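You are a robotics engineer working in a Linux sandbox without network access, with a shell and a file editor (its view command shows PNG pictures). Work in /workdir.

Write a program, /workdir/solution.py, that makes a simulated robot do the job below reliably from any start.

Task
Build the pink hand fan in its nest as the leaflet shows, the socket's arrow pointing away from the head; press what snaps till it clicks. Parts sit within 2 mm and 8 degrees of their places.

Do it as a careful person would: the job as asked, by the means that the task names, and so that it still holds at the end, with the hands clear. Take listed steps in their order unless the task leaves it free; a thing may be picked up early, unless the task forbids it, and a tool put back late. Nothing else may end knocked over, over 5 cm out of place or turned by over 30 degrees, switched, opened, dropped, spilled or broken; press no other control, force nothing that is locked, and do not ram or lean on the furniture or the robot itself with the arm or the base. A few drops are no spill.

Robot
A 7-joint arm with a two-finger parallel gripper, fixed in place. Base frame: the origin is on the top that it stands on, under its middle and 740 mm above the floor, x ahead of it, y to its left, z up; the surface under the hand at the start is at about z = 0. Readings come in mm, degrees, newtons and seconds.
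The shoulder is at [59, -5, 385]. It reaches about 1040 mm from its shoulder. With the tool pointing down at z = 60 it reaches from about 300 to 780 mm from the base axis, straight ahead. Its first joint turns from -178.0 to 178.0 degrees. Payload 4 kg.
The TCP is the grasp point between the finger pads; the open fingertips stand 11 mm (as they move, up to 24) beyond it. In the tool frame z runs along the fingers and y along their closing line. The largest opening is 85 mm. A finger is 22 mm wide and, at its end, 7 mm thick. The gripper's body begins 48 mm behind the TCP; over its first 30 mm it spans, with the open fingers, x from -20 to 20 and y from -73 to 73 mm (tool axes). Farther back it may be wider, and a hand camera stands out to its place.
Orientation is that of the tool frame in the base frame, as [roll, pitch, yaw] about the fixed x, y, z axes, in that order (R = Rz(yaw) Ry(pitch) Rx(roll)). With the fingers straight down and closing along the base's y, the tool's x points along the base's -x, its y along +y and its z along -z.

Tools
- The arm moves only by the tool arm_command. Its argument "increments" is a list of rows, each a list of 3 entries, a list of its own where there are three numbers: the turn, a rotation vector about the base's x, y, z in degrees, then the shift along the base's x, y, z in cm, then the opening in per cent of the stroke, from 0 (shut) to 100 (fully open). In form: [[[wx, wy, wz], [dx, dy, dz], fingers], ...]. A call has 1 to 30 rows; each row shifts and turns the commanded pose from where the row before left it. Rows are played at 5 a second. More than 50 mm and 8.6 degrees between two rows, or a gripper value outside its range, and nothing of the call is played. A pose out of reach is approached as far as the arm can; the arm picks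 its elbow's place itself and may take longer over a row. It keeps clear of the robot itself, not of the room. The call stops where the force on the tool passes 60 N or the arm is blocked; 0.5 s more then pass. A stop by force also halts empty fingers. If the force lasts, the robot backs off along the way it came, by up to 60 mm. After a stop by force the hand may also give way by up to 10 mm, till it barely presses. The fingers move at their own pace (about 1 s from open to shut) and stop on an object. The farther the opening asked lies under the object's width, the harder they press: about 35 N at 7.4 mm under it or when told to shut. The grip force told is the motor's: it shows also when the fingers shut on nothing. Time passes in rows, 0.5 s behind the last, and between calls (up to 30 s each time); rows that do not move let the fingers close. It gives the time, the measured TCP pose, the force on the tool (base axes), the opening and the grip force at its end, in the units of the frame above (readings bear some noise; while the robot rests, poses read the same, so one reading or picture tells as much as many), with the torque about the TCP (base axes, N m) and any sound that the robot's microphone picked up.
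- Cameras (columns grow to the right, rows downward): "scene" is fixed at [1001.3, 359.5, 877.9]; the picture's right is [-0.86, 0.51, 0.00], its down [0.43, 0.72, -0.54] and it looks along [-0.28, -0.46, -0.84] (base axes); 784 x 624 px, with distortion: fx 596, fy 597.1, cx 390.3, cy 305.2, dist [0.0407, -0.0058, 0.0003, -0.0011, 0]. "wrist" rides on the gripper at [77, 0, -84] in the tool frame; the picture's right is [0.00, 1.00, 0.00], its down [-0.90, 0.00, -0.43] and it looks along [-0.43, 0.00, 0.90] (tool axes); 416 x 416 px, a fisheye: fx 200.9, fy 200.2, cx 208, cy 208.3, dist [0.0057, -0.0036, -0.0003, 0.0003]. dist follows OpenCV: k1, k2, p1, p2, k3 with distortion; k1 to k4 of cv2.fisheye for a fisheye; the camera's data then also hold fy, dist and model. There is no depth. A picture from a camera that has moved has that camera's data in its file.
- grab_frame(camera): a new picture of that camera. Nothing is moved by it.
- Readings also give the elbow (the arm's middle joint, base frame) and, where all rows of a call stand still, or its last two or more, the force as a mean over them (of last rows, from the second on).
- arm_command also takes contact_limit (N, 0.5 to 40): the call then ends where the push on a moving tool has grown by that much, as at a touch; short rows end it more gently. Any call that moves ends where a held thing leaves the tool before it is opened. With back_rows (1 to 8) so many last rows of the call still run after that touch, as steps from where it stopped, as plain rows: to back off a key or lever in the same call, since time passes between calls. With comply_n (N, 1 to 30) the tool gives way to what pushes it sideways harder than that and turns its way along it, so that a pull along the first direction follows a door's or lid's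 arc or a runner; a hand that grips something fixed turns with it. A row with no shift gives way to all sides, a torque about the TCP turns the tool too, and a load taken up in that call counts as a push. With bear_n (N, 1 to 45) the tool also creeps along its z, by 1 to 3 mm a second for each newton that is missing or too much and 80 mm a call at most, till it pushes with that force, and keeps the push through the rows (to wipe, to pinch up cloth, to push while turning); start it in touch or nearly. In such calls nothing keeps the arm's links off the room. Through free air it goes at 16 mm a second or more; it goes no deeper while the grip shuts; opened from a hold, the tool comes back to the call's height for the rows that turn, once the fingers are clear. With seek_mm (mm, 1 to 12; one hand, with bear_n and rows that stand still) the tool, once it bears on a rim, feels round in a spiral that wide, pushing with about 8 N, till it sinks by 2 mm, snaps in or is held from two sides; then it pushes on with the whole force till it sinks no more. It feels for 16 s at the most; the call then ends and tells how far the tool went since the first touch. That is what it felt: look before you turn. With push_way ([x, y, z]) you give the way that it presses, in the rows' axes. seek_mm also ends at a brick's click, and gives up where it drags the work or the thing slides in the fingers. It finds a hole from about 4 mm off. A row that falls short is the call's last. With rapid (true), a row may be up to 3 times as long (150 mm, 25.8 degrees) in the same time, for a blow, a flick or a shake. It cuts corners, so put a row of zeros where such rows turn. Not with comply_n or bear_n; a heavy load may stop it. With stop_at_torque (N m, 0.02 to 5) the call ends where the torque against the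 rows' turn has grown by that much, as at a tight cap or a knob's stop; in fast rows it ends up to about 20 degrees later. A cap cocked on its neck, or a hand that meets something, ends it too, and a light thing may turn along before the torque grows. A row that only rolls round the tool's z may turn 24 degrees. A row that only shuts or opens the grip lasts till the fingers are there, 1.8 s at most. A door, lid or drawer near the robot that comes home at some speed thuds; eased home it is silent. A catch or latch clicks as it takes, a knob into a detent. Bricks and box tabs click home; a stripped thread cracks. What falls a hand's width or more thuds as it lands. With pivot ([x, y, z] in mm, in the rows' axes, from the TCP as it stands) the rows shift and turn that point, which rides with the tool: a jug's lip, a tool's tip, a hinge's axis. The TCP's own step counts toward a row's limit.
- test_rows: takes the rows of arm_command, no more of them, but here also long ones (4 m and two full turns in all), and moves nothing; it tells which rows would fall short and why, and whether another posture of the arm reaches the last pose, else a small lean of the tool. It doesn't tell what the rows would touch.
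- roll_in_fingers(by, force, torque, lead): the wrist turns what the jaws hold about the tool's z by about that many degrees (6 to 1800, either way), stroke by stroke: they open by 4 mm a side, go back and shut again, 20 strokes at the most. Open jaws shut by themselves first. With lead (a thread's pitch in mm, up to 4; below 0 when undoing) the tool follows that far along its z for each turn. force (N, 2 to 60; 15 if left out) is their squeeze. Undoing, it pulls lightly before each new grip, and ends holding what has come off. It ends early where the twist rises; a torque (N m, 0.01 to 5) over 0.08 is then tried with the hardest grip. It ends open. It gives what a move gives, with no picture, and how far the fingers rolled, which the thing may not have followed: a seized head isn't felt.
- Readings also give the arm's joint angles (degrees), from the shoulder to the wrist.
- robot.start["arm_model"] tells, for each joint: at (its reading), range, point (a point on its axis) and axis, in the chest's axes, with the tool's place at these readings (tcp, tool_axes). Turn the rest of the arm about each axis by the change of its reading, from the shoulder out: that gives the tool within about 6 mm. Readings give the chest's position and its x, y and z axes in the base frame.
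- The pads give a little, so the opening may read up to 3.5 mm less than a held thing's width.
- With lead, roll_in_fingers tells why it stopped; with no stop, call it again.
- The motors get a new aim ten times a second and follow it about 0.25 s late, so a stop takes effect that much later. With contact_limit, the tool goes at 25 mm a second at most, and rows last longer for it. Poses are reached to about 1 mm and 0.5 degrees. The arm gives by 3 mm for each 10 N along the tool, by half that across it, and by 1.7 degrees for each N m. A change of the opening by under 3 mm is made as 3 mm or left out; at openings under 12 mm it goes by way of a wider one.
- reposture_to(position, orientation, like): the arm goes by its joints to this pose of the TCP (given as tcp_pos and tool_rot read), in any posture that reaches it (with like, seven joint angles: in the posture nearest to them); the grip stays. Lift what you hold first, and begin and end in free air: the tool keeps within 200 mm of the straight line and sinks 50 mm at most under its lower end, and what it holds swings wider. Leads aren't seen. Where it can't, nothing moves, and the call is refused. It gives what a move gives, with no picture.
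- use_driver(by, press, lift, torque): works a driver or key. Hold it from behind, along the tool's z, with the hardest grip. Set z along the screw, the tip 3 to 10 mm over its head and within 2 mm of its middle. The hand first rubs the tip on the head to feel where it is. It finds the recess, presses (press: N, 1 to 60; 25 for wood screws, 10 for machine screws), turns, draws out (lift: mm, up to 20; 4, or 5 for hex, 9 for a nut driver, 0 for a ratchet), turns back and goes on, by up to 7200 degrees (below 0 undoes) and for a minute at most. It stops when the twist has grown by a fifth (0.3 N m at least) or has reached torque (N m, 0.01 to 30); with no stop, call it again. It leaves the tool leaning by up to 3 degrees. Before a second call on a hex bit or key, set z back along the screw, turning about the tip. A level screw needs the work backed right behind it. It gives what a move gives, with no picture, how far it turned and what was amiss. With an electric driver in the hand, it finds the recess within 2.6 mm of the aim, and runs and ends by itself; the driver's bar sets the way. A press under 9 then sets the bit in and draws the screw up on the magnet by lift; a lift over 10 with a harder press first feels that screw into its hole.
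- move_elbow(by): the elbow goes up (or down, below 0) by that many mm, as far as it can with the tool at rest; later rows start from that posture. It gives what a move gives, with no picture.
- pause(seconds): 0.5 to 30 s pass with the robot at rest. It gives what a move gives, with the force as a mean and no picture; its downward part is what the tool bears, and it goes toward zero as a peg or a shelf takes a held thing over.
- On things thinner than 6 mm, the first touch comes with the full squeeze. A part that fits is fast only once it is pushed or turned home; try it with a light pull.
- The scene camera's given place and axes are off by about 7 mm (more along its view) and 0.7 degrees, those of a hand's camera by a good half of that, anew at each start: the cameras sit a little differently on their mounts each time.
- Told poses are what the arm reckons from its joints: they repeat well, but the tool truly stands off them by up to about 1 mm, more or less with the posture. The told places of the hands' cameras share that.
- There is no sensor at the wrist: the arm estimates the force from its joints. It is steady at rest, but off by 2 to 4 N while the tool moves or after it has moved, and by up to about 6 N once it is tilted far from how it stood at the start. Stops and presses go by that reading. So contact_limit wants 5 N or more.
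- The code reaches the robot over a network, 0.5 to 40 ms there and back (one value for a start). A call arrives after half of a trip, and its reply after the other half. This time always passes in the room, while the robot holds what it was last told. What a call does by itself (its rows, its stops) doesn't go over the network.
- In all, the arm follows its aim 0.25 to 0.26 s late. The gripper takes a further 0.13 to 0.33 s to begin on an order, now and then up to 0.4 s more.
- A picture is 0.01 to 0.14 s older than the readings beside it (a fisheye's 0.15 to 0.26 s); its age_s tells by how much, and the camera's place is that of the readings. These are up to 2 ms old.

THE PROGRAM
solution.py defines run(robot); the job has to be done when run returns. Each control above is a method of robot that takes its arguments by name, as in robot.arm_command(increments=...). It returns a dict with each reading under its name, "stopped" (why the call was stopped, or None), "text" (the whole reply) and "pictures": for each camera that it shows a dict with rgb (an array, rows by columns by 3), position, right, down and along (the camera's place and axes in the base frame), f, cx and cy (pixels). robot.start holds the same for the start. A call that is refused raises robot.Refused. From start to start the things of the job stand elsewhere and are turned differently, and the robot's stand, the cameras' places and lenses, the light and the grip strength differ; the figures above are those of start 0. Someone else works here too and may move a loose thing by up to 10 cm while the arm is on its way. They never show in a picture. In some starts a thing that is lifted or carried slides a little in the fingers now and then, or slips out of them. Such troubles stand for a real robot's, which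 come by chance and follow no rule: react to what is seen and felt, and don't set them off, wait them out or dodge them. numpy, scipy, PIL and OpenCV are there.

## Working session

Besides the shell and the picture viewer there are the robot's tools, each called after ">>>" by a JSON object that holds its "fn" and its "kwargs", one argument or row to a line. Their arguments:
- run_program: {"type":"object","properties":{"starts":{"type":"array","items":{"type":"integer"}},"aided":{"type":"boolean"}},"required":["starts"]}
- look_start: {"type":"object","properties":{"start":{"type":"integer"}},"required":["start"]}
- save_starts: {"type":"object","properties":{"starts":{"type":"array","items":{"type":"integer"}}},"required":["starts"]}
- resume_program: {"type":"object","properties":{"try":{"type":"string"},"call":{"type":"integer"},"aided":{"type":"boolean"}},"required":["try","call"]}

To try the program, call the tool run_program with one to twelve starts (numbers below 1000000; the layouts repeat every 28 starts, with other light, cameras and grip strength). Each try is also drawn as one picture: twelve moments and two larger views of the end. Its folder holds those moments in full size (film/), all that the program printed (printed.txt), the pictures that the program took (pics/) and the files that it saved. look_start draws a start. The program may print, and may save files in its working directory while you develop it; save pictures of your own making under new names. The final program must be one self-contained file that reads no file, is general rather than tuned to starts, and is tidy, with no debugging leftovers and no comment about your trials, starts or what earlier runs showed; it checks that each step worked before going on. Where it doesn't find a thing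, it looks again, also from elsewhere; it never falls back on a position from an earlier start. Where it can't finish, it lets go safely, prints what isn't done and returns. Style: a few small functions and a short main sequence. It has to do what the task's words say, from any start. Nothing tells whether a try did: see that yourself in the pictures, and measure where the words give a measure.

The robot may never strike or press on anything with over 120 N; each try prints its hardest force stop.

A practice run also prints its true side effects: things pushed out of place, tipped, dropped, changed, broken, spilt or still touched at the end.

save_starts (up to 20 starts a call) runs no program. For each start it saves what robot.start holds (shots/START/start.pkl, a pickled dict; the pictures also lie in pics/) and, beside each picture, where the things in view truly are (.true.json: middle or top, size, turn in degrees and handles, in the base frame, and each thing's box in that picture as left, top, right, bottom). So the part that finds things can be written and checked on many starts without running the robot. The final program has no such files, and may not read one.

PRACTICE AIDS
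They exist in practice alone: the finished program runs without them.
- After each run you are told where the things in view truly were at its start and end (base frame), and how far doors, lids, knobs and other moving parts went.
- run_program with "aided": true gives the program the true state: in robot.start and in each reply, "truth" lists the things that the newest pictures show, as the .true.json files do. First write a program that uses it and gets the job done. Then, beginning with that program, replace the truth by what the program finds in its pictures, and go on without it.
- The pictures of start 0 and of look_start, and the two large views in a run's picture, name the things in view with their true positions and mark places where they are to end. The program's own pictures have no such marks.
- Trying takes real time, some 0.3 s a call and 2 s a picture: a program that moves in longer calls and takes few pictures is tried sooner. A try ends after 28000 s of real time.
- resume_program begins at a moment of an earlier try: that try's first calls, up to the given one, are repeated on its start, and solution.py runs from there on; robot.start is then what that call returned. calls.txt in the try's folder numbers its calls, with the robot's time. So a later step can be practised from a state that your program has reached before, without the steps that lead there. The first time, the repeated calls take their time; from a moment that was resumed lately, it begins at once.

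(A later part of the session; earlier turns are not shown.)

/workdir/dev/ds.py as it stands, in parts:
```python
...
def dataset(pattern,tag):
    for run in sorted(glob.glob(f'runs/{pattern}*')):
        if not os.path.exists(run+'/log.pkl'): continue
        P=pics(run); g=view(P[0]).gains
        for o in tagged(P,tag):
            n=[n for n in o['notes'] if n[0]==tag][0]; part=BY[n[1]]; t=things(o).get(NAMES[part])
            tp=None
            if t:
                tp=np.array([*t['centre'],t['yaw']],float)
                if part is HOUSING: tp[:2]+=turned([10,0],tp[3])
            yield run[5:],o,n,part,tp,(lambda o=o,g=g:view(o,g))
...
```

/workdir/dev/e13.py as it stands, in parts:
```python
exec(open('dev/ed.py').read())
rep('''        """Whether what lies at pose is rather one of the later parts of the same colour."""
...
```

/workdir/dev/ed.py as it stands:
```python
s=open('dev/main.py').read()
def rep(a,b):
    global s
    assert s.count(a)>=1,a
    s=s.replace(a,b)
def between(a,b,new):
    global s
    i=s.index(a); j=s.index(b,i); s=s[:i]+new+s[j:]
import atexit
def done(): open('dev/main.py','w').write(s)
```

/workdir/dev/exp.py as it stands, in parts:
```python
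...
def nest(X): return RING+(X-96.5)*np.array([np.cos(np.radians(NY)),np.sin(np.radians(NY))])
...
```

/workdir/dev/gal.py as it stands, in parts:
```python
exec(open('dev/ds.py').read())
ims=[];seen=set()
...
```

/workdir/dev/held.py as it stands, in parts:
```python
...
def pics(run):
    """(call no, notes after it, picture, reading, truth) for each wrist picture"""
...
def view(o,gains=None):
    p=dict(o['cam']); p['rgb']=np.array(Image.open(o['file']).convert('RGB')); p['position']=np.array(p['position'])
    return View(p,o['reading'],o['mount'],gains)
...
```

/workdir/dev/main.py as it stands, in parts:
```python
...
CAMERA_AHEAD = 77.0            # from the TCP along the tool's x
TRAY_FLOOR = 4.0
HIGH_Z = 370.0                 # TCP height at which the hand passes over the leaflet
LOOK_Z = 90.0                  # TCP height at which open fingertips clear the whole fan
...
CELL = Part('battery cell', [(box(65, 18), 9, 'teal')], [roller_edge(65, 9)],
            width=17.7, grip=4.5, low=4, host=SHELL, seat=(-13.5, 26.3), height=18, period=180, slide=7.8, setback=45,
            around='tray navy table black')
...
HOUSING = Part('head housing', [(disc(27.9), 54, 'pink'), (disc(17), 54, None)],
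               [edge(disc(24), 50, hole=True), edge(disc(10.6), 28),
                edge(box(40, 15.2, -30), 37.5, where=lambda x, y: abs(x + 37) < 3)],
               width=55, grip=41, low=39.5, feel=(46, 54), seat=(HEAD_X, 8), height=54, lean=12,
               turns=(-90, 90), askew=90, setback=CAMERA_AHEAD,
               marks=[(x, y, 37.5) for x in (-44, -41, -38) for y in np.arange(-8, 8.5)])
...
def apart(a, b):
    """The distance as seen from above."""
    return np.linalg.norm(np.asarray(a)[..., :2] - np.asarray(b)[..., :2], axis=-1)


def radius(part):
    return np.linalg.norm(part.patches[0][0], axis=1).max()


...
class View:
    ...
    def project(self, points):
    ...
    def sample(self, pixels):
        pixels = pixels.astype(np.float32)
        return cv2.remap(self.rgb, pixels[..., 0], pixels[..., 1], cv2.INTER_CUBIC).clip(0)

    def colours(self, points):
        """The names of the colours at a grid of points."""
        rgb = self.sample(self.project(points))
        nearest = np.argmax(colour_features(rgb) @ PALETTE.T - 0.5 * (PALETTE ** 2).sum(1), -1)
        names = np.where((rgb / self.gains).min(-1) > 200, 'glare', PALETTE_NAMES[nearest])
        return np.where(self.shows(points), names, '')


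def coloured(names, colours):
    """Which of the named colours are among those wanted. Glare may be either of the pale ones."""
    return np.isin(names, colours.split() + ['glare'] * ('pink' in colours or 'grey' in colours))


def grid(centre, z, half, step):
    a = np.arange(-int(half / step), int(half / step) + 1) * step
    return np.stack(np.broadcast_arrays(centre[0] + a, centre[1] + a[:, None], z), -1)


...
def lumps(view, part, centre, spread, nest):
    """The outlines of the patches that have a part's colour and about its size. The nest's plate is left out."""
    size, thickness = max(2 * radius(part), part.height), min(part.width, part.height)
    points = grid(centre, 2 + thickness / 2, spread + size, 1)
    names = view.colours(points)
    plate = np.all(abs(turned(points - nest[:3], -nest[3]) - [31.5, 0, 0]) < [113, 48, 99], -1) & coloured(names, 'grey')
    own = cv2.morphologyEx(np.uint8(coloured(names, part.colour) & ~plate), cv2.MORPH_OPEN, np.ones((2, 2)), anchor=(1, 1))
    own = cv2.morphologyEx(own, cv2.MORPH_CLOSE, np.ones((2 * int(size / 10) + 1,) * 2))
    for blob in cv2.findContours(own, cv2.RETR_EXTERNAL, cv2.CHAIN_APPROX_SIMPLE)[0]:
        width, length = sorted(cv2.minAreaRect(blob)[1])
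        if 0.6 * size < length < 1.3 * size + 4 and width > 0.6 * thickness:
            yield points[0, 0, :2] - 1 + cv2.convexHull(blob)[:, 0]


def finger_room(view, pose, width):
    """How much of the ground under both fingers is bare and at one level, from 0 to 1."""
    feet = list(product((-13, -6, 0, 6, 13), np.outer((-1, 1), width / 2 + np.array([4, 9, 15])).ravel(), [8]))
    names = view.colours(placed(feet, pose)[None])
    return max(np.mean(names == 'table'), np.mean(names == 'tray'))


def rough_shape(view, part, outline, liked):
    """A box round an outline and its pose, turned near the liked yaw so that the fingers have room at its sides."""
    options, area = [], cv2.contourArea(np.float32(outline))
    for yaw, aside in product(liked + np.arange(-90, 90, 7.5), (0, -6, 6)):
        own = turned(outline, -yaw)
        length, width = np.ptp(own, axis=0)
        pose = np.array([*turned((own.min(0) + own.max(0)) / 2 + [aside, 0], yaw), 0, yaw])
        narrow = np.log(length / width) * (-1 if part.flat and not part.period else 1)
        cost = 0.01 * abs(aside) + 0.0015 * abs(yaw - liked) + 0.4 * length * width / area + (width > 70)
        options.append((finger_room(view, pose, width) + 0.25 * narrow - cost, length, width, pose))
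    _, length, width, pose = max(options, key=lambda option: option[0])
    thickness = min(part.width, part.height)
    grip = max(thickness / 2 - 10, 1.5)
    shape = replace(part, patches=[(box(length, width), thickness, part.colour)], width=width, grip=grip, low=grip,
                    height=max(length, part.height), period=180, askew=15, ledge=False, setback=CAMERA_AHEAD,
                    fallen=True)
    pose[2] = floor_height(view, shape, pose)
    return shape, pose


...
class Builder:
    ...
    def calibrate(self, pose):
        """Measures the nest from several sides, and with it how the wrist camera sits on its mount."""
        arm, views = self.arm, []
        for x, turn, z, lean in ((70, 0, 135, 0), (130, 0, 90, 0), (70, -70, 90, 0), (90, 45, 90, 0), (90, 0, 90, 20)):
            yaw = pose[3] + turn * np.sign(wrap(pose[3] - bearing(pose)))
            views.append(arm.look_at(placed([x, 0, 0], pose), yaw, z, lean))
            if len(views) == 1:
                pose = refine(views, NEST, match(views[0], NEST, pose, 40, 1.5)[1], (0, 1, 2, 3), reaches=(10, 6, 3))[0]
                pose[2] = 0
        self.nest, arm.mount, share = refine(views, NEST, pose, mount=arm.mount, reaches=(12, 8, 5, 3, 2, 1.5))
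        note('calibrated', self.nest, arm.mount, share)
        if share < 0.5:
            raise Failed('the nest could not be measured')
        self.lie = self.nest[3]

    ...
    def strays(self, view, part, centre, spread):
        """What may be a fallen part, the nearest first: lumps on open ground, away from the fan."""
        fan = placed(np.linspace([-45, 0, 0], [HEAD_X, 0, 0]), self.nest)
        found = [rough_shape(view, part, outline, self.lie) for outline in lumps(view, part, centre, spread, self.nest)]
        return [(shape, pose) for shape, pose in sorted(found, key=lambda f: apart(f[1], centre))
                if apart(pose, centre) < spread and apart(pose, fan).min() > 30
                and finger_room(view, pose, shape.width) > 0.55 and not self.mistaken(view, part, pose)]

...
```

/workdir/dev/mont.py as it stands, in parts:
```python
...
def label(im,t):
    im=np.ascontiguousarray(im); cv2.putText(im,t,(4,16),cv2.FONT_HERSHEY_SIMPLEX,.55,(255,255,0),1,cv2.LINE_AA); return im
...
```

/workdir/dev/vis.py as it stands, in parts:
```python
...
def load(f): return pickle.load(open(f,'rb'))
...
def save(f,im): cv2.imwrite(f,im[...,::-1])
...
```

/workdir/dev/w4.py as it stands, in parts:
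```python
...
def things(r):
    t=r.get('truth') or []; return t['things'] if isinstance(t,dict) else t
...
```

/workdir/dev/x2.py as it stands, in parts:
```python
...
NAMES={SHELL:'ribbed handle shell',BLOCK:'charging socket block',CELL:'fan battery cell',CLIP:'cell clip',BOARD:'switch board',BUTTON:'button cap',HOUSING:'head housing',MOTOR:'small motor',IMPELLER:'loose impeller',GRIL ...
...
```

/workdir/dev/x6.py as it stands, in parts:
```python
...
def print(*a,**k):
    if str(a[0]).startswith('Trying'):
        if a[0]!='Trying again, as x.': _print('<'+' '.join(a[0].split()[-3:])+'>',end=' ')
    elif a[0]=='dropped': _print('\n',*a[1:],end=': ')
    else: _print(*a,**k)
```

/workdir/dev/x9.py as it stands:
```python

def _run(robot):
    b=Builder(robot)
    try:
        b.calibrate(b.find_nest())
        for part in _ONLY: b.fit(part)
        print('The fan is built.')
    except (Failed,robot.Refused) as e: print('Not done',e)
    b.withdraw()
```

>>> {"fn": "run_program", "kwargs": {
  "starts": [1,3,4,6,9,13,19,22,25,27],
  "aided": true
}}

```text
start 1: the program ran to its end; ended at 272 s after 130 calls; force stops 0; side effects: none; picture: runs/045_start1/film.png
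truly, at the start (base frame, mm): ribbed handle shell middle [638.0, -277.0, 11.0], turned 88.0 degrees; charging socket block middle [635.0, -387.0, 14.0], turned 88.0 degrees; fan battery cell middle [457.0, -39.0, 9.0], turned 95.0 degrees; switch board middle [572.0, -230.0, 10.0], turned 88.0 degrees; head housing middle [665.0, 207.0, 31.0], turned 66.0 degrees; small motor middle [717.0, 287.0, 19.0], turned 66.0 degrees; front grille middle [541.0, 248.0, 8.0], turned 66.0 degrees; cell clip middle [570.0, -300.0, 11.0], turned 88.0 degrees; button cap middle [568.0, -370.0, 10.0], turned 88.0 degrees; loose impeller middle [652.0, 302.0, 12.0], turned 66.0 degrees; display cap middle [602.0, 223.0, 8.0], turned 66.0 degrees; front ring middle [575.0, 331.0, 9.0], turned 66.0 degrees; handle cover middle [505.0, -298.0, 13.0], turned 88.0 degrees; hand fan leaflet middle [302.0, -122.0, 133.0], turned 84.0 degrees; handle parts tray middle [573.0, -300.0, 7.0], turned 88.0 degrees
truly, at the end (base frame, mm): ribbed handle shell middle [615.0, -63.0, 32.0], turned 90.0 degrees; charging socket block middle [635.0, -387.0, 14.0], turned 88.0 degrees; fan battery cell middle [615.0, -76.0, 36.0], turned 90.0 degrees; switch board middle [572.0, -230.0, 10.0], turned 88.0 degrees; head housing middle [605.0, 32.0, 38.0], turned 9.0 degrees; small motor middle [717.0, 287.0, 19.0], turned 66.0 degrees; front grille middle [541.0, 248.0, 8.0], turned 66.0 degrees; cell clip middle [570.0, -300.0, 11.0], turned 88.0 degrees; button cap middle [568.0, -370.0, 10.0], turned 88.0 degrees; loose impeller middle [652.0, 302.0, 12.0], turned 66.0 degrees; display cap middle [602.0, 223.0, 8.0], turned 66.0 degrees; front ring middle [575.0, 331.0, 9.0], turned 66.0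 degrees; handle cover middle [505.0, -298.0, 13.0], turned 88.0 degrees; handle parts tray middle [573.0, -300.0, 7.0], turned 88.0 degrees; hand fan leaflet middle [302.0, -122.0, 133.0], turned 84.0 degrees
<above its seat.> 
 battery cell ([36.0, 78.0, 9.0], 13): U13 
 head housing ([196.0, -132.0, 25.0], 90): L90 <on its way.> Not done the head housing was not found

start 3: the program ran to its end; ended at 700 s after 339 calls; force stops 0; side effects: none; picture: runs/045_start3/film.png
truly, at the start (base frame, mm): ribbed handle shell middle [733.0, -323.0, 11.0], turned 86.0 degrees; charging socket block middle [725.0, -433.0, 14.0], turned 86.0 degrees; fan battery cell middle [569.0, -42.0, 9.0], turned 110.0 degrees; switch board middle [669.0, -274.0, 10.0], turned 86.0 degrees; head housing middle [713.0, 171.0, 31.0], turned 116.0 degrees; small motor middle [685.0, 263.0, 19.0], turned 116.0 degrees; front grille middle [602.0, 103.0, 8.0], turned 116.0 degrees; cell clip middle [664.0, -343.0, 11.0], turned 86.0 degrees; button cap middle [659.0, -413.0, 10.0], turned 86.0 degrees; loose impeller middle [632.0, 223.0, 12.0], turned 116.0 degrees; display cap middle [659.0, 133.0, 8.0], turned 116.0 degrees; front ring middle [560.0, 183.0, 9.0], turned 116.0 degrees; handle cover middle [599.0, -339.0, 13.0], turned 86.0 degrees; boxed wrist strap middle [384.0, 246.0, 14.0], turned 90.0 degrees; boxed wrist strap middle [386.0, 297.0, 14.0], turned 89.0 degrees; boxed wrist strap middle [386.0, 349.0, 14.0], turned 88.0 degrees
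truly, at the end (base frame, mm): ribbed handle shell middle [715.0, -113.0, 32.0], turned 90.0 degrees; charging socket block middle [725.0, -433.0, 14.0], turned 86.0 degrees; fan battery cell middle [716.0, -127.0, 36.0], turned 90.0 degrees; switch board middle [669.0, -274.0, 10.0], turned 86.0 degrees; head housing middle [715.0, -27.0, 35.0], turned 89.0 degrees; front grille middle [716.0, -16.0, 62.0], turned -117.0 degrees; cell clip middle [664.0, -343.0, 11.0], turned 86.0 degrees; button cap middle [659.0, -413.0, 10.0], turned 86.0 degrees; loose impeller middle [626.0, 223.0, 12.0], turned 116.0 degrees; display cap middle [653.0, 133.0, 8.0], turned 116.0 degrees; front ring middle [716.0, -17.0, 63.0], turned -23.0 degrees; handle cover middle [599.0, -339.0, 13.0], turned 86.0 degrees; head parts tray middle [634.0, 172.0, 7.0], turned 116.0 degrees; hand fan leaflet middle [421.0, -213.0, 133.0], turned 89.0 degrees; handle parts tray middle [667.0, -344.0, 7.0], turned 86.0 degrees

 battery cell ([36.0, 74.0, 9.0], 147): U147 
 head housing ([263.0, -89.0, 30.0], 109): L109 L90 <not be gripped.> L90 L90 L90 L180 U2 
 motor ([328.0, 29.0, 12.0], 90): L90 L90 U0 
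 front grille ([154.0, 47.0, 10.0], 13): L13 U0 
 front ring ([237.0, 135.0, 9.0], 0): U0 <not be gripped.> L0 U0 The fan is built.

start 4: the program ran to its end; ended at 310 s after 153 calls; force stops 0; side effects: none; picture: runs/045_start4/film.png
truly, at the start (base frame, mm): ribbed handle shell middle [703.0, -137.0, 11.0], turned -173.0 degrees; charging socket block middle [812.0, -123.0, 14.0], turned -173.0 degrees; fan battery cell middle [463.0, -392.0, 9.0], turned 160.0 degrees; switch board middle [667.0, -210.0, 10.0], turned -173.0 degrees; head housing middle [228.0, -192.0, 31.0], turned -156.0 degrees; small motor middle [135.0, -216.0, 19.0], turned -156.0 degrees; front grille middle [291.0, -306.0, 8.0], turned -156.0 degrees; cell clip middle [736.0, -201.0, 11.0], turned -173.0 degrees; button cap middle [806.0, -193.0, 10.0], turned -173.0 degrees; loose impeller middle [173.0, -271.0, 12.0], turned -156.0 degrees; display cap middle [263.0, -247.0, 8.0], turned -156.0 degrees; front ring middle [210.0, -345.0, 9.0], turned -156.0 degrees; handle cover middle [744.0, -266.0, 13.0], turned -173.0 degrees; handle parts tray middle [736.0, -199.0, 7.0], turned -173.0 degrees
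truly, at the end (base frame, mm): ribbed handle shell middle [513.0, -235.0, 32.0], turned 180.0 degrees; charging socket block middle [812.0, -123.0, 14.0], turned -173.0 degrees; fan battery cell middle [528.0, -235.0, 36.0], turned 180.0 degrees; switch board middle [667.0, -210.0, 10.0], turned -173.0 degrees; head housing middle [443.0, -404.0, 27.0], turned 94.0 degrees; cell clip middle [736.0, -201.0, 11.0], turned -173.0 degrees; button cap middle [806.0, -193.0, 10.0], turned -173.0 degrees; handle cover middle [744.0, -266.0, 13.0], turned -173.0 degrees; handle parts tray middle [736.0, -198.0, 7.0], turned -173.0 degrees; hand fan leaflet middle [451.0, -531.0, 133.0], turned 179.0 degrees

 battery cell ([51.0, 87.0, 9.0], 4): U4 
 head housing ([214.0, -22.0, 30.0], 86): L86 L90 L90 L90 <not be gripped.> Not done the head housing was not found

start 6: the program ran to its end; ended at 186 s after 92 calls; force stops 0; side effects: none; picture: runs/045_start6/film.png
truly, at the start (base frame, mm): ribbed handle shell middle [680.0, -223.0, 11.0], turned 90.0 degrees; charging socket block middle [680.0, -333.0, 14.0], turned 90.0 degrees; fan battery cell middle [562.0, -43.0, 12.0], turned 90.0 degrees; switch board middle [612.0, -178.0, 10.0], turned 90.0 degrees; head housing middle [724.0, 277.0, 31.0], turned 112.0 degrees; small motor middle [703.0, 370.0, 19.0], turned 112.0 degrees; front grille middle [608.0, 217.0, 8.0], turned 112.0 degrees; cell clip middle [612.0, -248.0, 11.0], turned 90.0 degrees; button cap middle [612.0, -318.0, 10.0], turned 90.0 degrees; loose impeller middle [647.0, 334.0, 12.0], turned 112.0 degrees; display cap middle [667.0, 243.0, 8.0], turned 112.0 degrees; front ring middle [572.0, 300.0, 9.0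], turned 112.0 degrees; handle cover middle [547.0, -248.0, 13.0], turned 90.0 degrees; hand fan leaflet middle [344.0, -73.0, 133.0], turned 87.0 degrees; handle parts tray middle [615.0, -248.0, 7.0], turned 90.0 degrees
truly, at the end (base frame, mm): ribbed handle shell middle [665.0, -13.0, 32.0], turned 90.0 degrees; charging socket block middle [680.0, -333.0, 14.0], turned 90.0 degrees; fan battery cell middle [608.0, -6.0, 9.0], turned 89.0 degrees; switch board middle [612.0, -178.0, 10.0], turned 90.0 degrees; head housing middle [724.0, 277.0, 31.0], turned 112.0 degrees; small motor middle [703.0, 370.0, 19.0], turned 112.0 degrees; front grille middle [608.0, 217.0, 8.0], turned 112.0 degrees; cell clip middle [612.0, -248.0, 11.0], turned 90.0 degrees; button cap middle [612.0, -318.0, 10.0], turned 90.0 degrees; loose impeller middle [647.0, 334.0, 12.0], turned 112.0 degrees; display cap middle [667.0, 243.0, 8.0], turned 112.0 degrees; front ring middle [572.0, 300.0, 9.0], turned 112.0 degrees; handle cover middle [547.0, -248.0, 13.0], turned 90.0 degrees; handle parts tray middle [615.0, -248.0, 7.0], turned 90.0 degrees; hand fan leaflet middle [344.0, -73.0, 133.0], turned 87.0 degrees; head parts tray middle [651.0, 283.0, 7.0], turned 112.0 degrees

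 battery cell ([7.0, 57.0, 9.0], 8): <in its place.> U8 <not be gripped.> U8 <not be gripped.> Not done the battery cell was not found

start 9: the program ran to its end; ended at 275 s after 144 calls; force stops 0; side effects: none; picture: runs/045_start9/film.png
truly, at the start (base frame, mm): ribbed handle shell middle [653.0, 274.0, 11.0], turned 136.0 degrees; charging socket block middle [732.0, 198.0, 14.0], turned 136.0 degrees; fan battery cell middle [334.0, 320.0, 9.0], turned 122.0 degrees; switch board middle [573.0, 256.0, 10.0], turned 136.0 degrees; head housing middle [405.0, 642.0, 31.0], turned 122.0 degrees; small motor middle [368.0, 730.0, 19.0], turned 122.0 degrees; front grille middle [302.0, 562.0, 8.0], turned 122.0 degrees; cell clip middle [624.0, 208.0, 11.0], turned 136.0 degrees; button cap middle [674.0, 160.0, 10.0], turned 136.0 degrees; loose impeller middle [319.0, 684.0, 12.0], turned 122.0 degrees; display cap middle [356.0, 598.0, 8.0], turned 122.0 degrees; front ring middle [251.0, 636.0, 9.0], turned 122.0 degrees; handle cover middle [579.0, 161.0, 13.0], turned 136.0 degrees; hand fan leaflet middle [213.0, 193.0, 133.0], turned 132.0 degrees; boxed wrist strap middle [-8.0, 410.0, 14.0], turned 135.0 degrees; boxed wrist strap middle [-43.0, 447.0, 14.0], turned 134.0 degrees
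truly, at the end (base frame, mm): ribbed handle shell middle [479.0, 391.0, 32.0], turned 135.0 degrees; charging socket block middle [732.0, 198.0, 14.0], turned 136.0 degrees; fan battery cell middle [489.0, 382.0, 36.0], turned -45.0 degrees; switch board middle [573.0, 256.0, 10.0], turned 136.0 degrees; head housing middle [419.0, 452.0, 35.0], turned 135.0 degrees; small motor middle [395.0, 789.0, 15.0], turned 60.0 degrees; front grille middle [302.0, 562.0, 8.0], turned 122.0 degrees; cell clip middle [624.0, 208.0, 11.0], turned 136.0 degrees; button cap middle [674.0, 160.0, 10.0], turned 136.0 degrees; loose impeller middle [319.0, 684.0, 12.0], turned 122.0 degrees; display cap middle [356.0, 598.0, 8.0], turned 122.0 degrees; front ring middle [251.0, 636.0, 9.0], turned 122.0 degrees; handle cover middle [579.0, 161.0, 13.0], turned 136.0 degrees; handle parts tray middle [626.0, 210.0, 7.0], turned 136.0 degrees; hand fan leaflet middle [213.0, 193.0, 133.0], turned 132.0 degrees; head parts tray middle [333.0, 635.0, 7.0], turned 122.0 degrees

 battery cell ([2.0, 81.0, 9.0], 135): <in its place.> L135 U146 
 head housing ([185.0, -130.0, 31.0], 0): U0 
 motor ([341.0, -223.0, 15.0], 0): U0 <not be gripped.> L0 Not done the motor is out of reach

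start 13: the program ran to its end; ended at 198 s after 106 calls; force stops 0; side effects: none; picture: runs/045_start13/film.png
truly, at the start (base frame, mm): ribbed handle shell middle [704.0, -220.0, 11.0], turned 92.0 degrees; charging socket block middle [708.0, -330.0, 14.0], turned 92.0 degrees; fan battery cell middle [562.0, -43.0, 12.0], turned 90.0 degrees; switch board middle [635.0, -177.0, 10.0], turned 92.0 degrees; head housing middle [706.0, 249.0, 31.0], turned 72.0 degrees; small motor middle [749.0, 334.0, 19.0], turned 72.0 degrees; front grille middle [578.0, 278.0, 8.0], turned 72.0 degrees; cell clip middle [637.0, -247.0, 11.0], turned 92.0 degrees; button cap middle [640.0, -317.0, 10.0], turned 92.0 degrees; loose impeller middle [683.0, 342.0, 12.0], turned 72.0 degrees; display cap middle [640.0, 259.0, 8.0], turned 72.0 degrees; front ring middle [603.0, 364.0, 9.0], turned 72.0 degrees; handle cover middle [572.0, -250.0, 13.0], turned 92.0 degrees; hand fan leaflet middle [383.0, 15.0, 133.0], turned 89.0 degrees; handle parts tray middle [640.0, -247.0, 7.0], turned 92.0 degrees
truly, at the end (base frame, mm): ribbed handle shell middle [665.0, -13.0, 32.0], turned 90.0 degrees; charging socket block middle [708.0, -330.0, 14.0], turned 92.0 degrees; fan battery cell middle [664.0, -26.0, 36.0], turned 90.0 degrees; switch board middle [635.0, -177.0, 10.0], turned 92.0 degrees; head housing middle [726.0, 132.0, 27.0], turned 23.0 degrees; small motor middle [749.0, 334.0, 19.0], turned 72.0 degrees; front grille middle [578.0, 278.0, 8.0], turned 72.0 degrees; cell clip middle [637.0, -247.0, 11.0], turned 92.0 degrees; button cap middle [640.0, -317.0, 10.0], turned 92.0 degrees; loose impeller middle [683.0, 342.0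, 12.0], turned 72.0 degrees; display cap middle [640.0, 259.0, 8.0], turned 72.0 degrees; front ring middle [603.0, 364.0, 9.0], turned 72.0 degrees; handle cover middle [572.0, -250.0, 13.0], turned 92.0 degrees; head parts tray middle [654.0, 300.0, 7.0], turned 72.0 degrees; hand fan leaflet middle [383.0, 15.0, 133.0], turned 89.0 degrees; handle parts tray middle [640.0, -247.0, 7.0], turned 92.0 degrees

 battery cell ([-48.0, 65.0, 9.0], 1): <in its place.> U1 
 head housing ([145.0, -61.0, 27.0], 90): Not done the head housing was not found

start 19: the program ran to its end; ended at 551 s after 284 calls; force stops 0; side effects: none; picture: runs/045_start19/film.png
truly, at the start (base frame, mm): ribbed handle shell middle [702.0, -218.0, 11.0], turned 89.0 degrees; charging socket block middle [699.0, -328.0, 14.0], turned 89.0 degrees; fan battery cell middle [547.0, 69.0, 9.0], turned 100.0 degrees; switch board middle [635.0, -171.0, 10.0], turned 89.0 degrees; head housing middle [720.0, 276.0, 31.0], turned 118.0 degrees; small motor middle [689.0, 366.0, 19.0], turned 118.0 degrees; front grille middle [612.0, 203.0, 8.0], turned 118.0 degrees; cell clip middle [633.0, -241.0, 11.0], turned 89.0 degrees; button cap middle [631.0, -311.0, 10.0], turned 89.0 degrees; loose impeller middle [638.0, 324.0, 12.0], turned 118.0 degrees; display cap middle [668.0, 236.0, 8.0], turned 118.0 degrees; front ring middle [567.0, 282.0, 9.0], turned 118.0 degrees; handle cover middle [568.0, -240.0, 13.0], turned 89.0 degrees; boxed wrist strap middle [334.0, 346.0, 14.0], turned 90.0 degrees; boxed wrist strap middle [336.0, 397.0, 14.0], turned 89.0 degrees; head parts tray middle [648.0, 274.0, 7.0], turned 118.0 degrees
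truly, at the end (base frame, mm): ribbed handle shell middle [665.0, -13.0, 32.0], turned 90.0 degrees; charging socket block middle [699.0, -328.0, 14.0], turned 89.0 degrees; fan battery cell middle [665.0, -26.0, 36.0], turned 90.0 degrees; switch board middle [635.0, -171.0, 10.0], turned 89.0 degrees; head housing middle [665.0, 74.0, 35.0], turned 91.0 degrees; small motor middle [665.0, 84.0, 41.0], turned -101.0 degrees; front grille middle [665.0, 83.0, 62.0], turned 126.0 degrees; cell clip middle [633.0, -241.0, 11.0], turned 89.0 degrees; button cap middle [631.0, -311.0, 10.0], turned 89.0 degrees; loose impeller middle [638.0, 324.0, 12.0], turned 118.0 degrees; display cap middle [668.0, 236.0, 8.0], turned 118.0 degrees; front ring middle [665.0, 83.0, 63.0], turned 115.0 degrees; handle cover middle [568.0, -240.0, 13.0], turned 89.0 degrees; head parts tray middle [648.0, 274.0, 7.0], turned 118.0 degrees; hand fan leaflet middle [367.0, -92.0, 133.0], turned 95.0 degrees; handle parts tray middle [636.0, -241.0, 7.0], turned 89.0 degrees

 battery cell ([35.0, 94.0, 9.0], 11): U11 
 head housing ([171.0, -94.0, 25.0], 90): L90 L90 L90 U0 
 motor ([180.0, -50.0, 8.0], 90): L90 L90 U0 
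 front grille ([183.0, 46.0, 8.0], 0): U0 
 front ring ([231.0, 52.0, 9.0], 0): U0 The fan is built.

start 22: the program ran to its end; ended at 741 s after 369 calls; force stops 0; side effects: none; picture: runs/045_start22/film.png
truly, at the start (base frame, mm): ribbed handle shell middle [628.0, -324.0, 11.0], turned 85.0 degrees; charging socket block middle [618.0, -433.0, 14.0], turned 85.0 degrees; fan battery cell middle [517.0, -23.0, 9.0], turned 79.0 degrees; switch board middle [564.0, -273.0, 10.0], turned 85.0 degrees; head housing middle [663.0, 156.0, 31.0], turned 63.0 degrees; small motor middle [719.0, 234.0, 19.0], turned 63.0 degrees; front grille middle [541.0, 204.0, 8.0], turned 63.0 degrees; cell clip middle [558.0, -342.0, 11.0], turned 85.0 degrees; button cap middle [551.0, -412.0, 10.0], turned 85.0 degrees; loose impeller middle [655.0, 252.0, 12.0], turned 63.0 degrees; display cap middle [600.0, 176.0, 8.0], turned 63.0 degrees; front ring middle [579.0, 286.0, 9.0], turned 63.0 degrees; handle cover middle [493.0, -336.0, 13.0], turned 85.0 degrees; head parts tray middle [619.0, 215.0, 7.0], turned 63.0 degrees; hand fan leaflet middle [288.0, -92.0, 133.0], turned 93.0 degrees; boxed wrist strap middle [284.0, 246.0, 14.0], turned 90.0 degrees
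truly, at the end (base frame, mm): ribbed handle shell middle [615.0, -113.0, 32.0], turned 90.0 degrees; charging socket block middle [618.0, -433.0, 14.0], turned 85.0 degrees; fan battery cell middle [615.0, -127.0, 36.0], turned 89.0 degrees; switch board middle [564.0, -273.0, 10.0], turned 85.0 degrees; head housing middle [616.0, -26.0, 35.0], turned 91.0 degrees; front grille middle [616.0, -17.0, 62.0], turned -91.0 degrees; cell clip middle [558.0, -342.0, 11.0], turned 85.0 degrees; button cap middle [551.0, -412.0, 10.0], turned 85.0 degrees; loose impeller middle [656.0, 252.0, 12.0], turned 63.0 degrees; display cap middle [601.0, 177.0, 8.0], turned 63.0 degrees; front ring middle [616.0, -16.0, 63.0], turned 98.0 degrees; handle cover middle [493.0, -336.0, 13.0], turned 85.0 degrees; head parts tray middle [620.0, 215.0, 7.0], turned 63.0 degrees; hand fan leaflet middle [288.0, -92.0, 133.0], turned 93.0 degrees; handle parts tray middle [561.0, -343.0, 7.0], turned 85.0 degrees

 battery cell ([26.0, 71.0, 9.0], 36): U36 
 head housing ([285.0, -83.0, 41.0], 90): L90 L90 L90 L90 L90 <on its way.> L90 <on its way.> U0 <above its seat.> L0 U0 
 motor ([344.0, -108.0, 12.0], 90): L90 L90 L90 U0 
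 front grille ([228.0, 47.0, 15.0], 26): L26 U0 
 front ring ([233.0, 8.0, 16.0], 14): U14 The fan is built.

start 25: the program ran to its end; ended at 161 s after 88 calls; force stops 0; side effects: none; picture: runs/045_start25/film.png
truly, at the start (base frame, mm): ribbed handle shell middle [676.0, -368.0, 11.0], turned 87.0 degrees; charging socket block middle [671.0, -478.0, 14.0], turned 87.0 degrees; fan battery cell middle [512.0, -193.0, 12.0], turned 90.0 degrees; switch board middle [611.0, -319.0, 10.0], turned 87.0 degrees; head housing middle [628.0, 111.0, 31.0], turned 85.0 degrees; small motor middle [650.0, 203.0, 19.0], turned 85.0 degrees; front grille middle [497.0, 109.0, 8.0], turned 85.0 degrees; cell clip middle [607.0, -389.0, 11.0], turned 87.0 degrees; button cap middle [604.0, -459.0, 10.0], turned 87.0 degrees; loose impeller middle [584.0, 196.0, 12.0], turned 85.0 degrees; display cap middle [562.0, 106.0, 8.0], turned 85.0 degrees; front ring middle [502.0, 199.0, 9.0], turned 85.0 degrees; handle cover middle [542.0, -386.0, 13.0], turned 87.0 degrees; hand fan leaflet middle [308.0, -206.0, 133.0], turned 83.0 degrees; handle parts tray middle [610.0, -389.0, 7.0], turned 87.0 degrees; head parts tray middle [566.0, 148.0, 7.0], turned 85.0 degrees
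truly, at the end (base frame, mm): ribbed handle shell middle [615.0, -163.0, 32.0], turned 90.0 degrees; charging socket block middle [671.0, -478.0, 14.0], turned 87.0 degrees; fan battery cell middle [557.0, -165.0, 9.0], turned 96.0 degrees; switch board middle [611.0, -319.0, 10.0], turned 87.0 degrees; head housing middle [628.0, 111.0, 31.0], turned 85.0 degrees; small motor middle [650.0, 203.0, 19.0], turned 85.0 degrees; front grille middle [497.0, 109.0, 8.0], turned 85.0 degrees; cell clip middle [607.0, -389.0, 11.0], turned 87.0 degrees; button cap middle [604.0, -459.0, 10.0], turned 87.0 degrees; loose impeller middle [584.0, 196.0, 12.0], turned 85.0 degrees; display cap middle [562.0, 106.0, 8.0], turned 85.0 degrees; front ring middle [502.0, 199.0, 9.0], turned 85.0 degrees; handle cover middle [542.0, -386.0, 13.0], turned 87.0 degrees; handle parts tray middle [610.0, -389.0, 7.0], turned 87.0 degrees; hand fan leaflet middle [308.0, -206.0, 133.0], turned 83.0 degrees; head parts tray middle [566.0, 148.0, 7.0], turned 85.0 degrees

 battery cell ([-1.0, 59.0, 9.0], 174): U174 <not be gripped.> U174 <not be gripped.> U174 <not be gripped.> Not done the battery cell was not found

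start 27: the program ran to its end; ended at 172 s after 92 calls; force stops 0; side effects: none; picture: runs/045_start27/film.png
truly, at the start (base frame, mm): ribbed handle shell middle [615.0, -319.0, 11.0], turned 88.0 degrees; charging socket block middle [612.0, -429.0, 14.0], turned 88.0 degrees; fan battery cell middle [512.0, -143.0, 12.0], turned 90.0 degrees; switch board middle [549.0, -272.0, 10.0], turned 88.0 degrees; head housing middle [711.0, 205.0, 31.0], turned 113.0 degrees; small motor middle [688.0, 298.0, 19.0], turned 113.0 degrees; front grille middle [596.0, 143.0, 8.0], turned 113.0 degrees; cell clip middle [546.0, -342.0, 11.0], turned 88.0 degrees; button cap middle [544.0, -412.0, 10.0], turned 88.0 degrees; loose impeller middle [633.0, 261.0, 12.0], turned 113.0 degrees; display cap middle [655.0, 170.0, 8.0], turned 113.0 degrees; front ring middle [558.0, 225.0, 9.0], turned 113.0 degrees; handle cover middle [482.0, -340.0, 13.0], turned 88.0 degrees; handle parts tray middle [549.0, -342.0, 7.0], turned 88.0 degrees; hand fan leaflet middle [315.0, -32.0, 133.0], turned 90.0 degrees
truly, at the end (base frame, mm): ribbed handle shell middle [615.0, -113.0, 32.0], turned 90.0 degrees; charging socket block middle [612.0, -429.0, 14.0], turned 88.0 degrees; fan battery cell middle [615.0, -126.0, 36.0], turned 90.0 degrees; switch board middle [549.0, -272.0, 10.0], turned 88.0 degrees; head housing middle [739.0, 182.0, 29.0], turned 143.0 degrees; small motor middle [688.0, 298.0, 19.0], turned 113.0 degrees; front grille middle [596.0, 143.0, 8.0], turned 113.0 degrees; cell clip middle [546.0, -342.0, 11.0], turned 88.0 degrees; button cap middle [544.0, -412.0, 10.0], turned 88.0 degrees; loose impeller middle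 [633.0, 261.0, 12.0], turned 113.0 degrees; display cap middle [655.0, 170.0, 8.0], turned 113.0 degrees; front ring middle [558.0, 225.0, 9.0], turned 113.0 degrees; handle cover middle [482.0, -340.0, 13.0], turned 88.0 degrees; handle parts tray middle [549.0, -342.0, 7.0], turned 88.0 degrees

 battery cell ([-56.0, 71.0, 9.0], 18): U18 
 head housing ([297.0, -124.0, 29.0], 90): Not done the head housing was not found
```

```bash
cd /workdir && cat > /tmp/t.py <<'EOF'
exec(open('dev/ds.py').read())
ims=[]
for st,part in ((1,HOUSING),(4,HOUSING),(13,HOUSING),(27,HOUSING),(6,CELL),(25,CELL)):
    run=f'runs/045_start{st}'; L=load(run+'/log.pkl'); nest=[np.array(l[2][1]) for l in L if l[0]=='note' and l[2][0]=='calibrated'][0]
    P=pics(run); g=view(P[0]).gains; print(st,part.name); k=0
    for o in P[-14:]:
        t=things(o).get(NAMES[part])
        if not t: continue
        v=view(o,g); c=np.array(t['centre'],float)
        if apart(v.origin,c)>170: continue
        size=max(2*radius(part),part.height); big=replace(part,height=size*1.4)
        out=[]
        for outline in lumps(v,part,c,45,nest) :
            s,p=rough_shape(v,part,outline,nest[3]); out.append((np.round(2*s.patches[0][0].max(0)),round(apart(p,c)),round(finger_room(v,p,s.width),2)))
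        names=v.colours(grid(c,2+min(part.width,part.height)/2,70,1)); own=np.uint8(coloured(names,part.colour))
        cs=[np.round(sorted(cv2.minAreaRect(b)[1])) for b in cv2.findContours(own,cv2.RETR_EXTERNAL,cv2.CHAIN_APPROX_SIMPLE)[0] if cv2.contourArea(b)>300]
        print('  ',o['n'],np.round(v.origin-c),out,cs)
        if k<2 and apart(v.origin,c)<120: k+=1; ims.append(label(cv2.resize(v.sample(v.project(grid(c,c[2],80,1))).clip(0,255).astype(np.uint8),None,fx=2,fy=2),str(st)))
save('v/a.png',mgrid(ims,4))
EOF
python3 /tmp/t.py; tail -22 runs/045_start6/log.txt | cut -c1-160
```

```text
1 head housing
   99 [-10.   8. 165.] [(array([76., 67.]), 4, np.float64(0.77))] [array([64., 73.])]
   108 [-37.  15. 153.] [] [array([ 90., 112.])]
   112 [ 12. -87. 202.] [] [array([ 87., 121.]), array([39., 45.])]
   118 [ 16. -89. 242.] [] [array([ 90., 120.]), array([40., 46.])]
   127 [  8. -87. 202.] [] [array([ 88., 120.]), array([40., 46.])]
4 head housing
   93 [  2.  -5. 162.] [(array([74., 64.]), 1, np.float64(0.77))] [array([64., 74.])]
   105 [-23.  -1. 162.] [(array([79., 68.]), 5, np.float64(0.87))] [array([64., 75.])]
   107 [  7.  -5. 162.] [(array([75., 65.]), 5, np.float64(0.83))] [array([65., 74.])]
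   119 [  1.   1. 151.] [(array([69., 66.]), 2, np.float64(0.93))] [array([59., 64.])]
   133 [  5.  42. 160.] [] [array([64., 80.]), array([19., 55.])]
13 head housing
   79 [-44.   9. 152.] [] [array([66., 79.])]
   83 [ -58. -136.  202.] [] [array([ 23., 100.]), array([31., 34.])]
   89 [ -55. -138.  242.] [(array([50., 67.]), 14, np.float64(0.93))] [array([ 44., 105.]), array([32., 34.])]
   93 [ -5.  27. 152.] [] [array([67., 78.])]
   97 [ -1. -20. 152.] [] [array([ 63., 111.])]
   101 [ -61. -136.  202.] [] [array([ 48., 117.]), array([31., 34.])]
   105 [ -5.  31. 152.] [] [array([67., 78.])]
27 head housing
   62 [ -6.   4. 154.] [] [array([66., 80.])]
   71 [-68. -58. 155.] [] [array([73., 88.])]
   73 [-103.   20.  206.] [(array([73., 68.]), 6, np.float64(0.27))] [array([66., 73.])]
   79 [-96.  20. 246.] [(array([75., 67.]), 7, np.float64(0.43))] [array([63., 72.])]
   85 [ -6.   1. 156.] [(array([78., 69.]), 7, np.float64(0.53))] [array([66., 75.])]
   87 [-106.   19.  207.] [(array([75., 69.]), 8, np.float64(0.5))] [array([67., 72.])]
6 battery cell
   62 [  1.  31. 165.] [(array([68., 17.]), 1, np.float64(0.5))] [array([17., 68.])]
   67 [  2.  31. 165.] [(array([68., 18.]), 1, np.float64(0.5))] [array([18., 68.])]
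   71 [ 58.   3. 226.] [(array([67., 18.]), 0, np.float64(0.5))] [array([18., 67.])]
   75 [  1.  31. 165.] [(array([68., 17.]), 1, np.float64(0.5))] [array([18., 68.])]
   79 [ 64.   1. 264.] [(array([66., 18.]), 0, np.float64(0.5))] [array([18., 66.])]
   83 [  1.  31. 165.] [(array([68., 18.]), 1, np.float64(0.5))] [array([18., 68.])]
   87 [ 55.   3. 225.] [(array([67., 18.]), 0, np.float64(0.5))] [array([18., 67.])]
   91 [  1.  30. 165.] [(array([68., 17.]), 1, np.float64(0.5))] [array([17., 68.])]
25 battery cell
   58 [ -8.  30. 163.] [(array([69., 19.]), 2, np.float64(0.5))] [array([18., 69.])]
   63 [ -8.  31. 164.] [(array([69., 19.]), 2, np.float64(0.5))] [array([18., 69.])]
   67 [ 55.  12. 224.] [(array([67., 20.]), 2, np.float64(0.5))] [array([19., 67.])]
   71 [ -7.  30. 164.] [(array([69., 19.]), 2, np.float64(0.5))] [array([18., 69.])]
   75 [ 60.  13. 264.] [(array([67., 20.]), 2, np.float64(0.5))] [array([19., 67.])]
   79 [ -7.  30. 164.] [(array([69., 19.]), 2, np.float64(0.5))] [array([18., 69.])]
   83 [ 50.   9. 224.] [(array([67., 20.]), 1, np.float64(0.5))] [array([19., 68.])]
   87 [ -8.  31. 164.] [(array([69., 19.]), 2, np.float64(0.5))] [array([18., 69.])]
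  49 odd take out battery cell -17.62
  55 candidate battery cell 0.78 [607.5 -5.88 0.00 89.84]
  57 fit battery cell 0.79 [607.7 -5.85 0.00 89.39]
  57 odd strays battery cell [607.7 -5.85 0.00 89.39 65.00 18.00]
  57 case battery cell True 8 [607.7 -5.85 0.00 89.39] [608.0 -6.00 9.00]
  59 odd grasp battery cell [1.41 -0.15 2.75] 30.50
  62 fit battery cell 0.80 [608.0 -5.53 0.00 89.49]
  62 odd strays battery cell [608.0 -5.53 0.00 89.49 65.00 18.00]
  62 case battery cell True 8 [608.0 -5.53 0.00 89.49] [608.0 -6.00 9.00]
  64 odd grasp battery cell [1.28 0.13 2.75] 30.00
  67 fit battery cell 0.78 [607.8 -5.79 0.00 89.52]
  67 odd strays battery cell
  73 candidate battery cell 0.80 [607.6 -5.84 0.00 89.82]
  75 fit battery cell 0.79 [608.0 -5.68 0.00 89.50]
  75 odd strays battery cell
  81 candidate battery cell 0.61 [607.7 -5.26 0.00 89.82]
  83 fit battery cell 0.80 [607.7 -5.45 0.00 89.45]
  83 odd strays battery cell
  89 candidate battery cell 0.78 [607.7 -5.94 0.00 89.68]
  91 fit battery cell 0.81 [607.8 -5.85 0.00 89.41]
  91 odd strays battery cell
cpu 18
```

View /workdir/v/a.png

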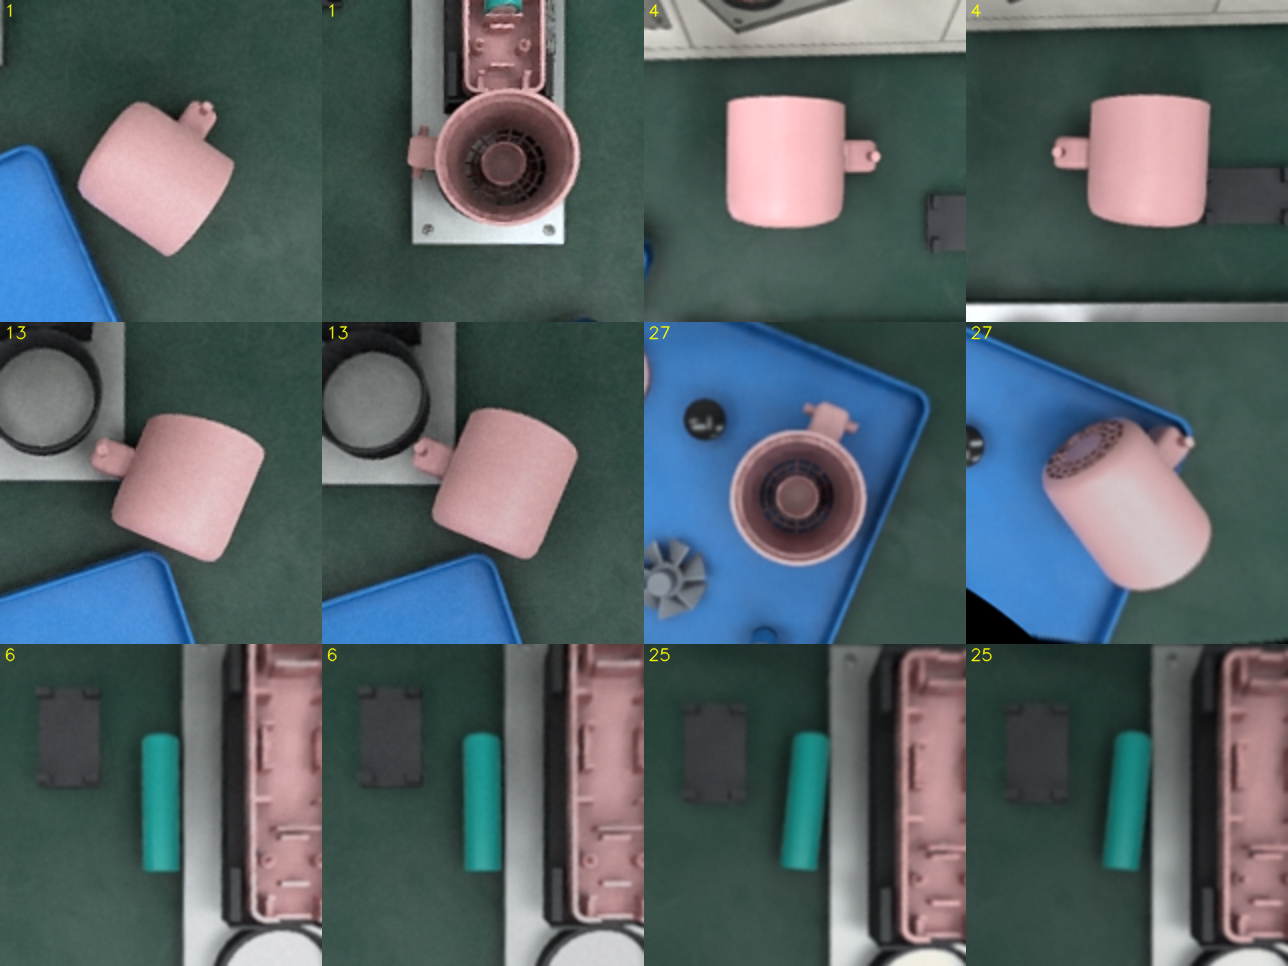

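```bash
cd /workdir && cat > dev/e14.py <<'EOF'
exec(open('dev/ed.py').read())
rep("0.6 * size < length < 1.3 * size + 4","0.6 * size < length < 1.5 * size + 2")
rep('''def finger_room(view, pose, width):
    """How much of the ground under both fingers is bare and at one level, from 0 to 1."""
''','''def finger_room(view, pose, width, grip):
    """How much of the ground under both fingers is bare, with no tray's rim in their way, from 0 to 1."""
''')
rep("""    return max(np.mean(names == 'table'), np.mean(names == 'tray'))
""","""    shares = np.mean(names == 'table'), np.mean(names == 'tray')
    return sum(shares) if grip > TRAY_RIM else max(shares)
""")
rep("TRAY_FLOOR = 4.0\n","TRAY_FLOOR, TRAY_RIM = 4.0, 14.0\n")
rep("""    thickness = min(part.width, part.height)
    grip = max(thickness / 2 - 10, 1.5)
    shape =""","""    shape =""")
rep("""    options, area = [], cv2""","""    thickness = min(part.width, part.height)
    grip = max(thickness / 2 - 10, 1.5)
    options, area = [], cv2""")
rep("narrow = np.log(length / width) *","narrow = np.clip(np.log(length / width), -0.6, 0.6) *")
rep("(width > 70)","(width > 72)")
rep("finger_room(view, pose, width) +","finger_room(view, pose, width, grip) +")
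rep("finger_room(view, pose, shape.width) >","finger_room(view, pose, shape.width, shape.grip) >")
done()
EOF
python3 dev/e14.py;(cat dev/main.py dev/dbg.py dev/x6.py dev/x9.py; echo "_SEED=2; _PARTS=[CELL,HOUSING,MOTOR,GRILLE,RING]; _ONLY=[SHELL,CELL,HOUSING,MOTOR,GRILLE,RING]") > solution.py; python3 -c "import solution"
```

```text
(no output)
```

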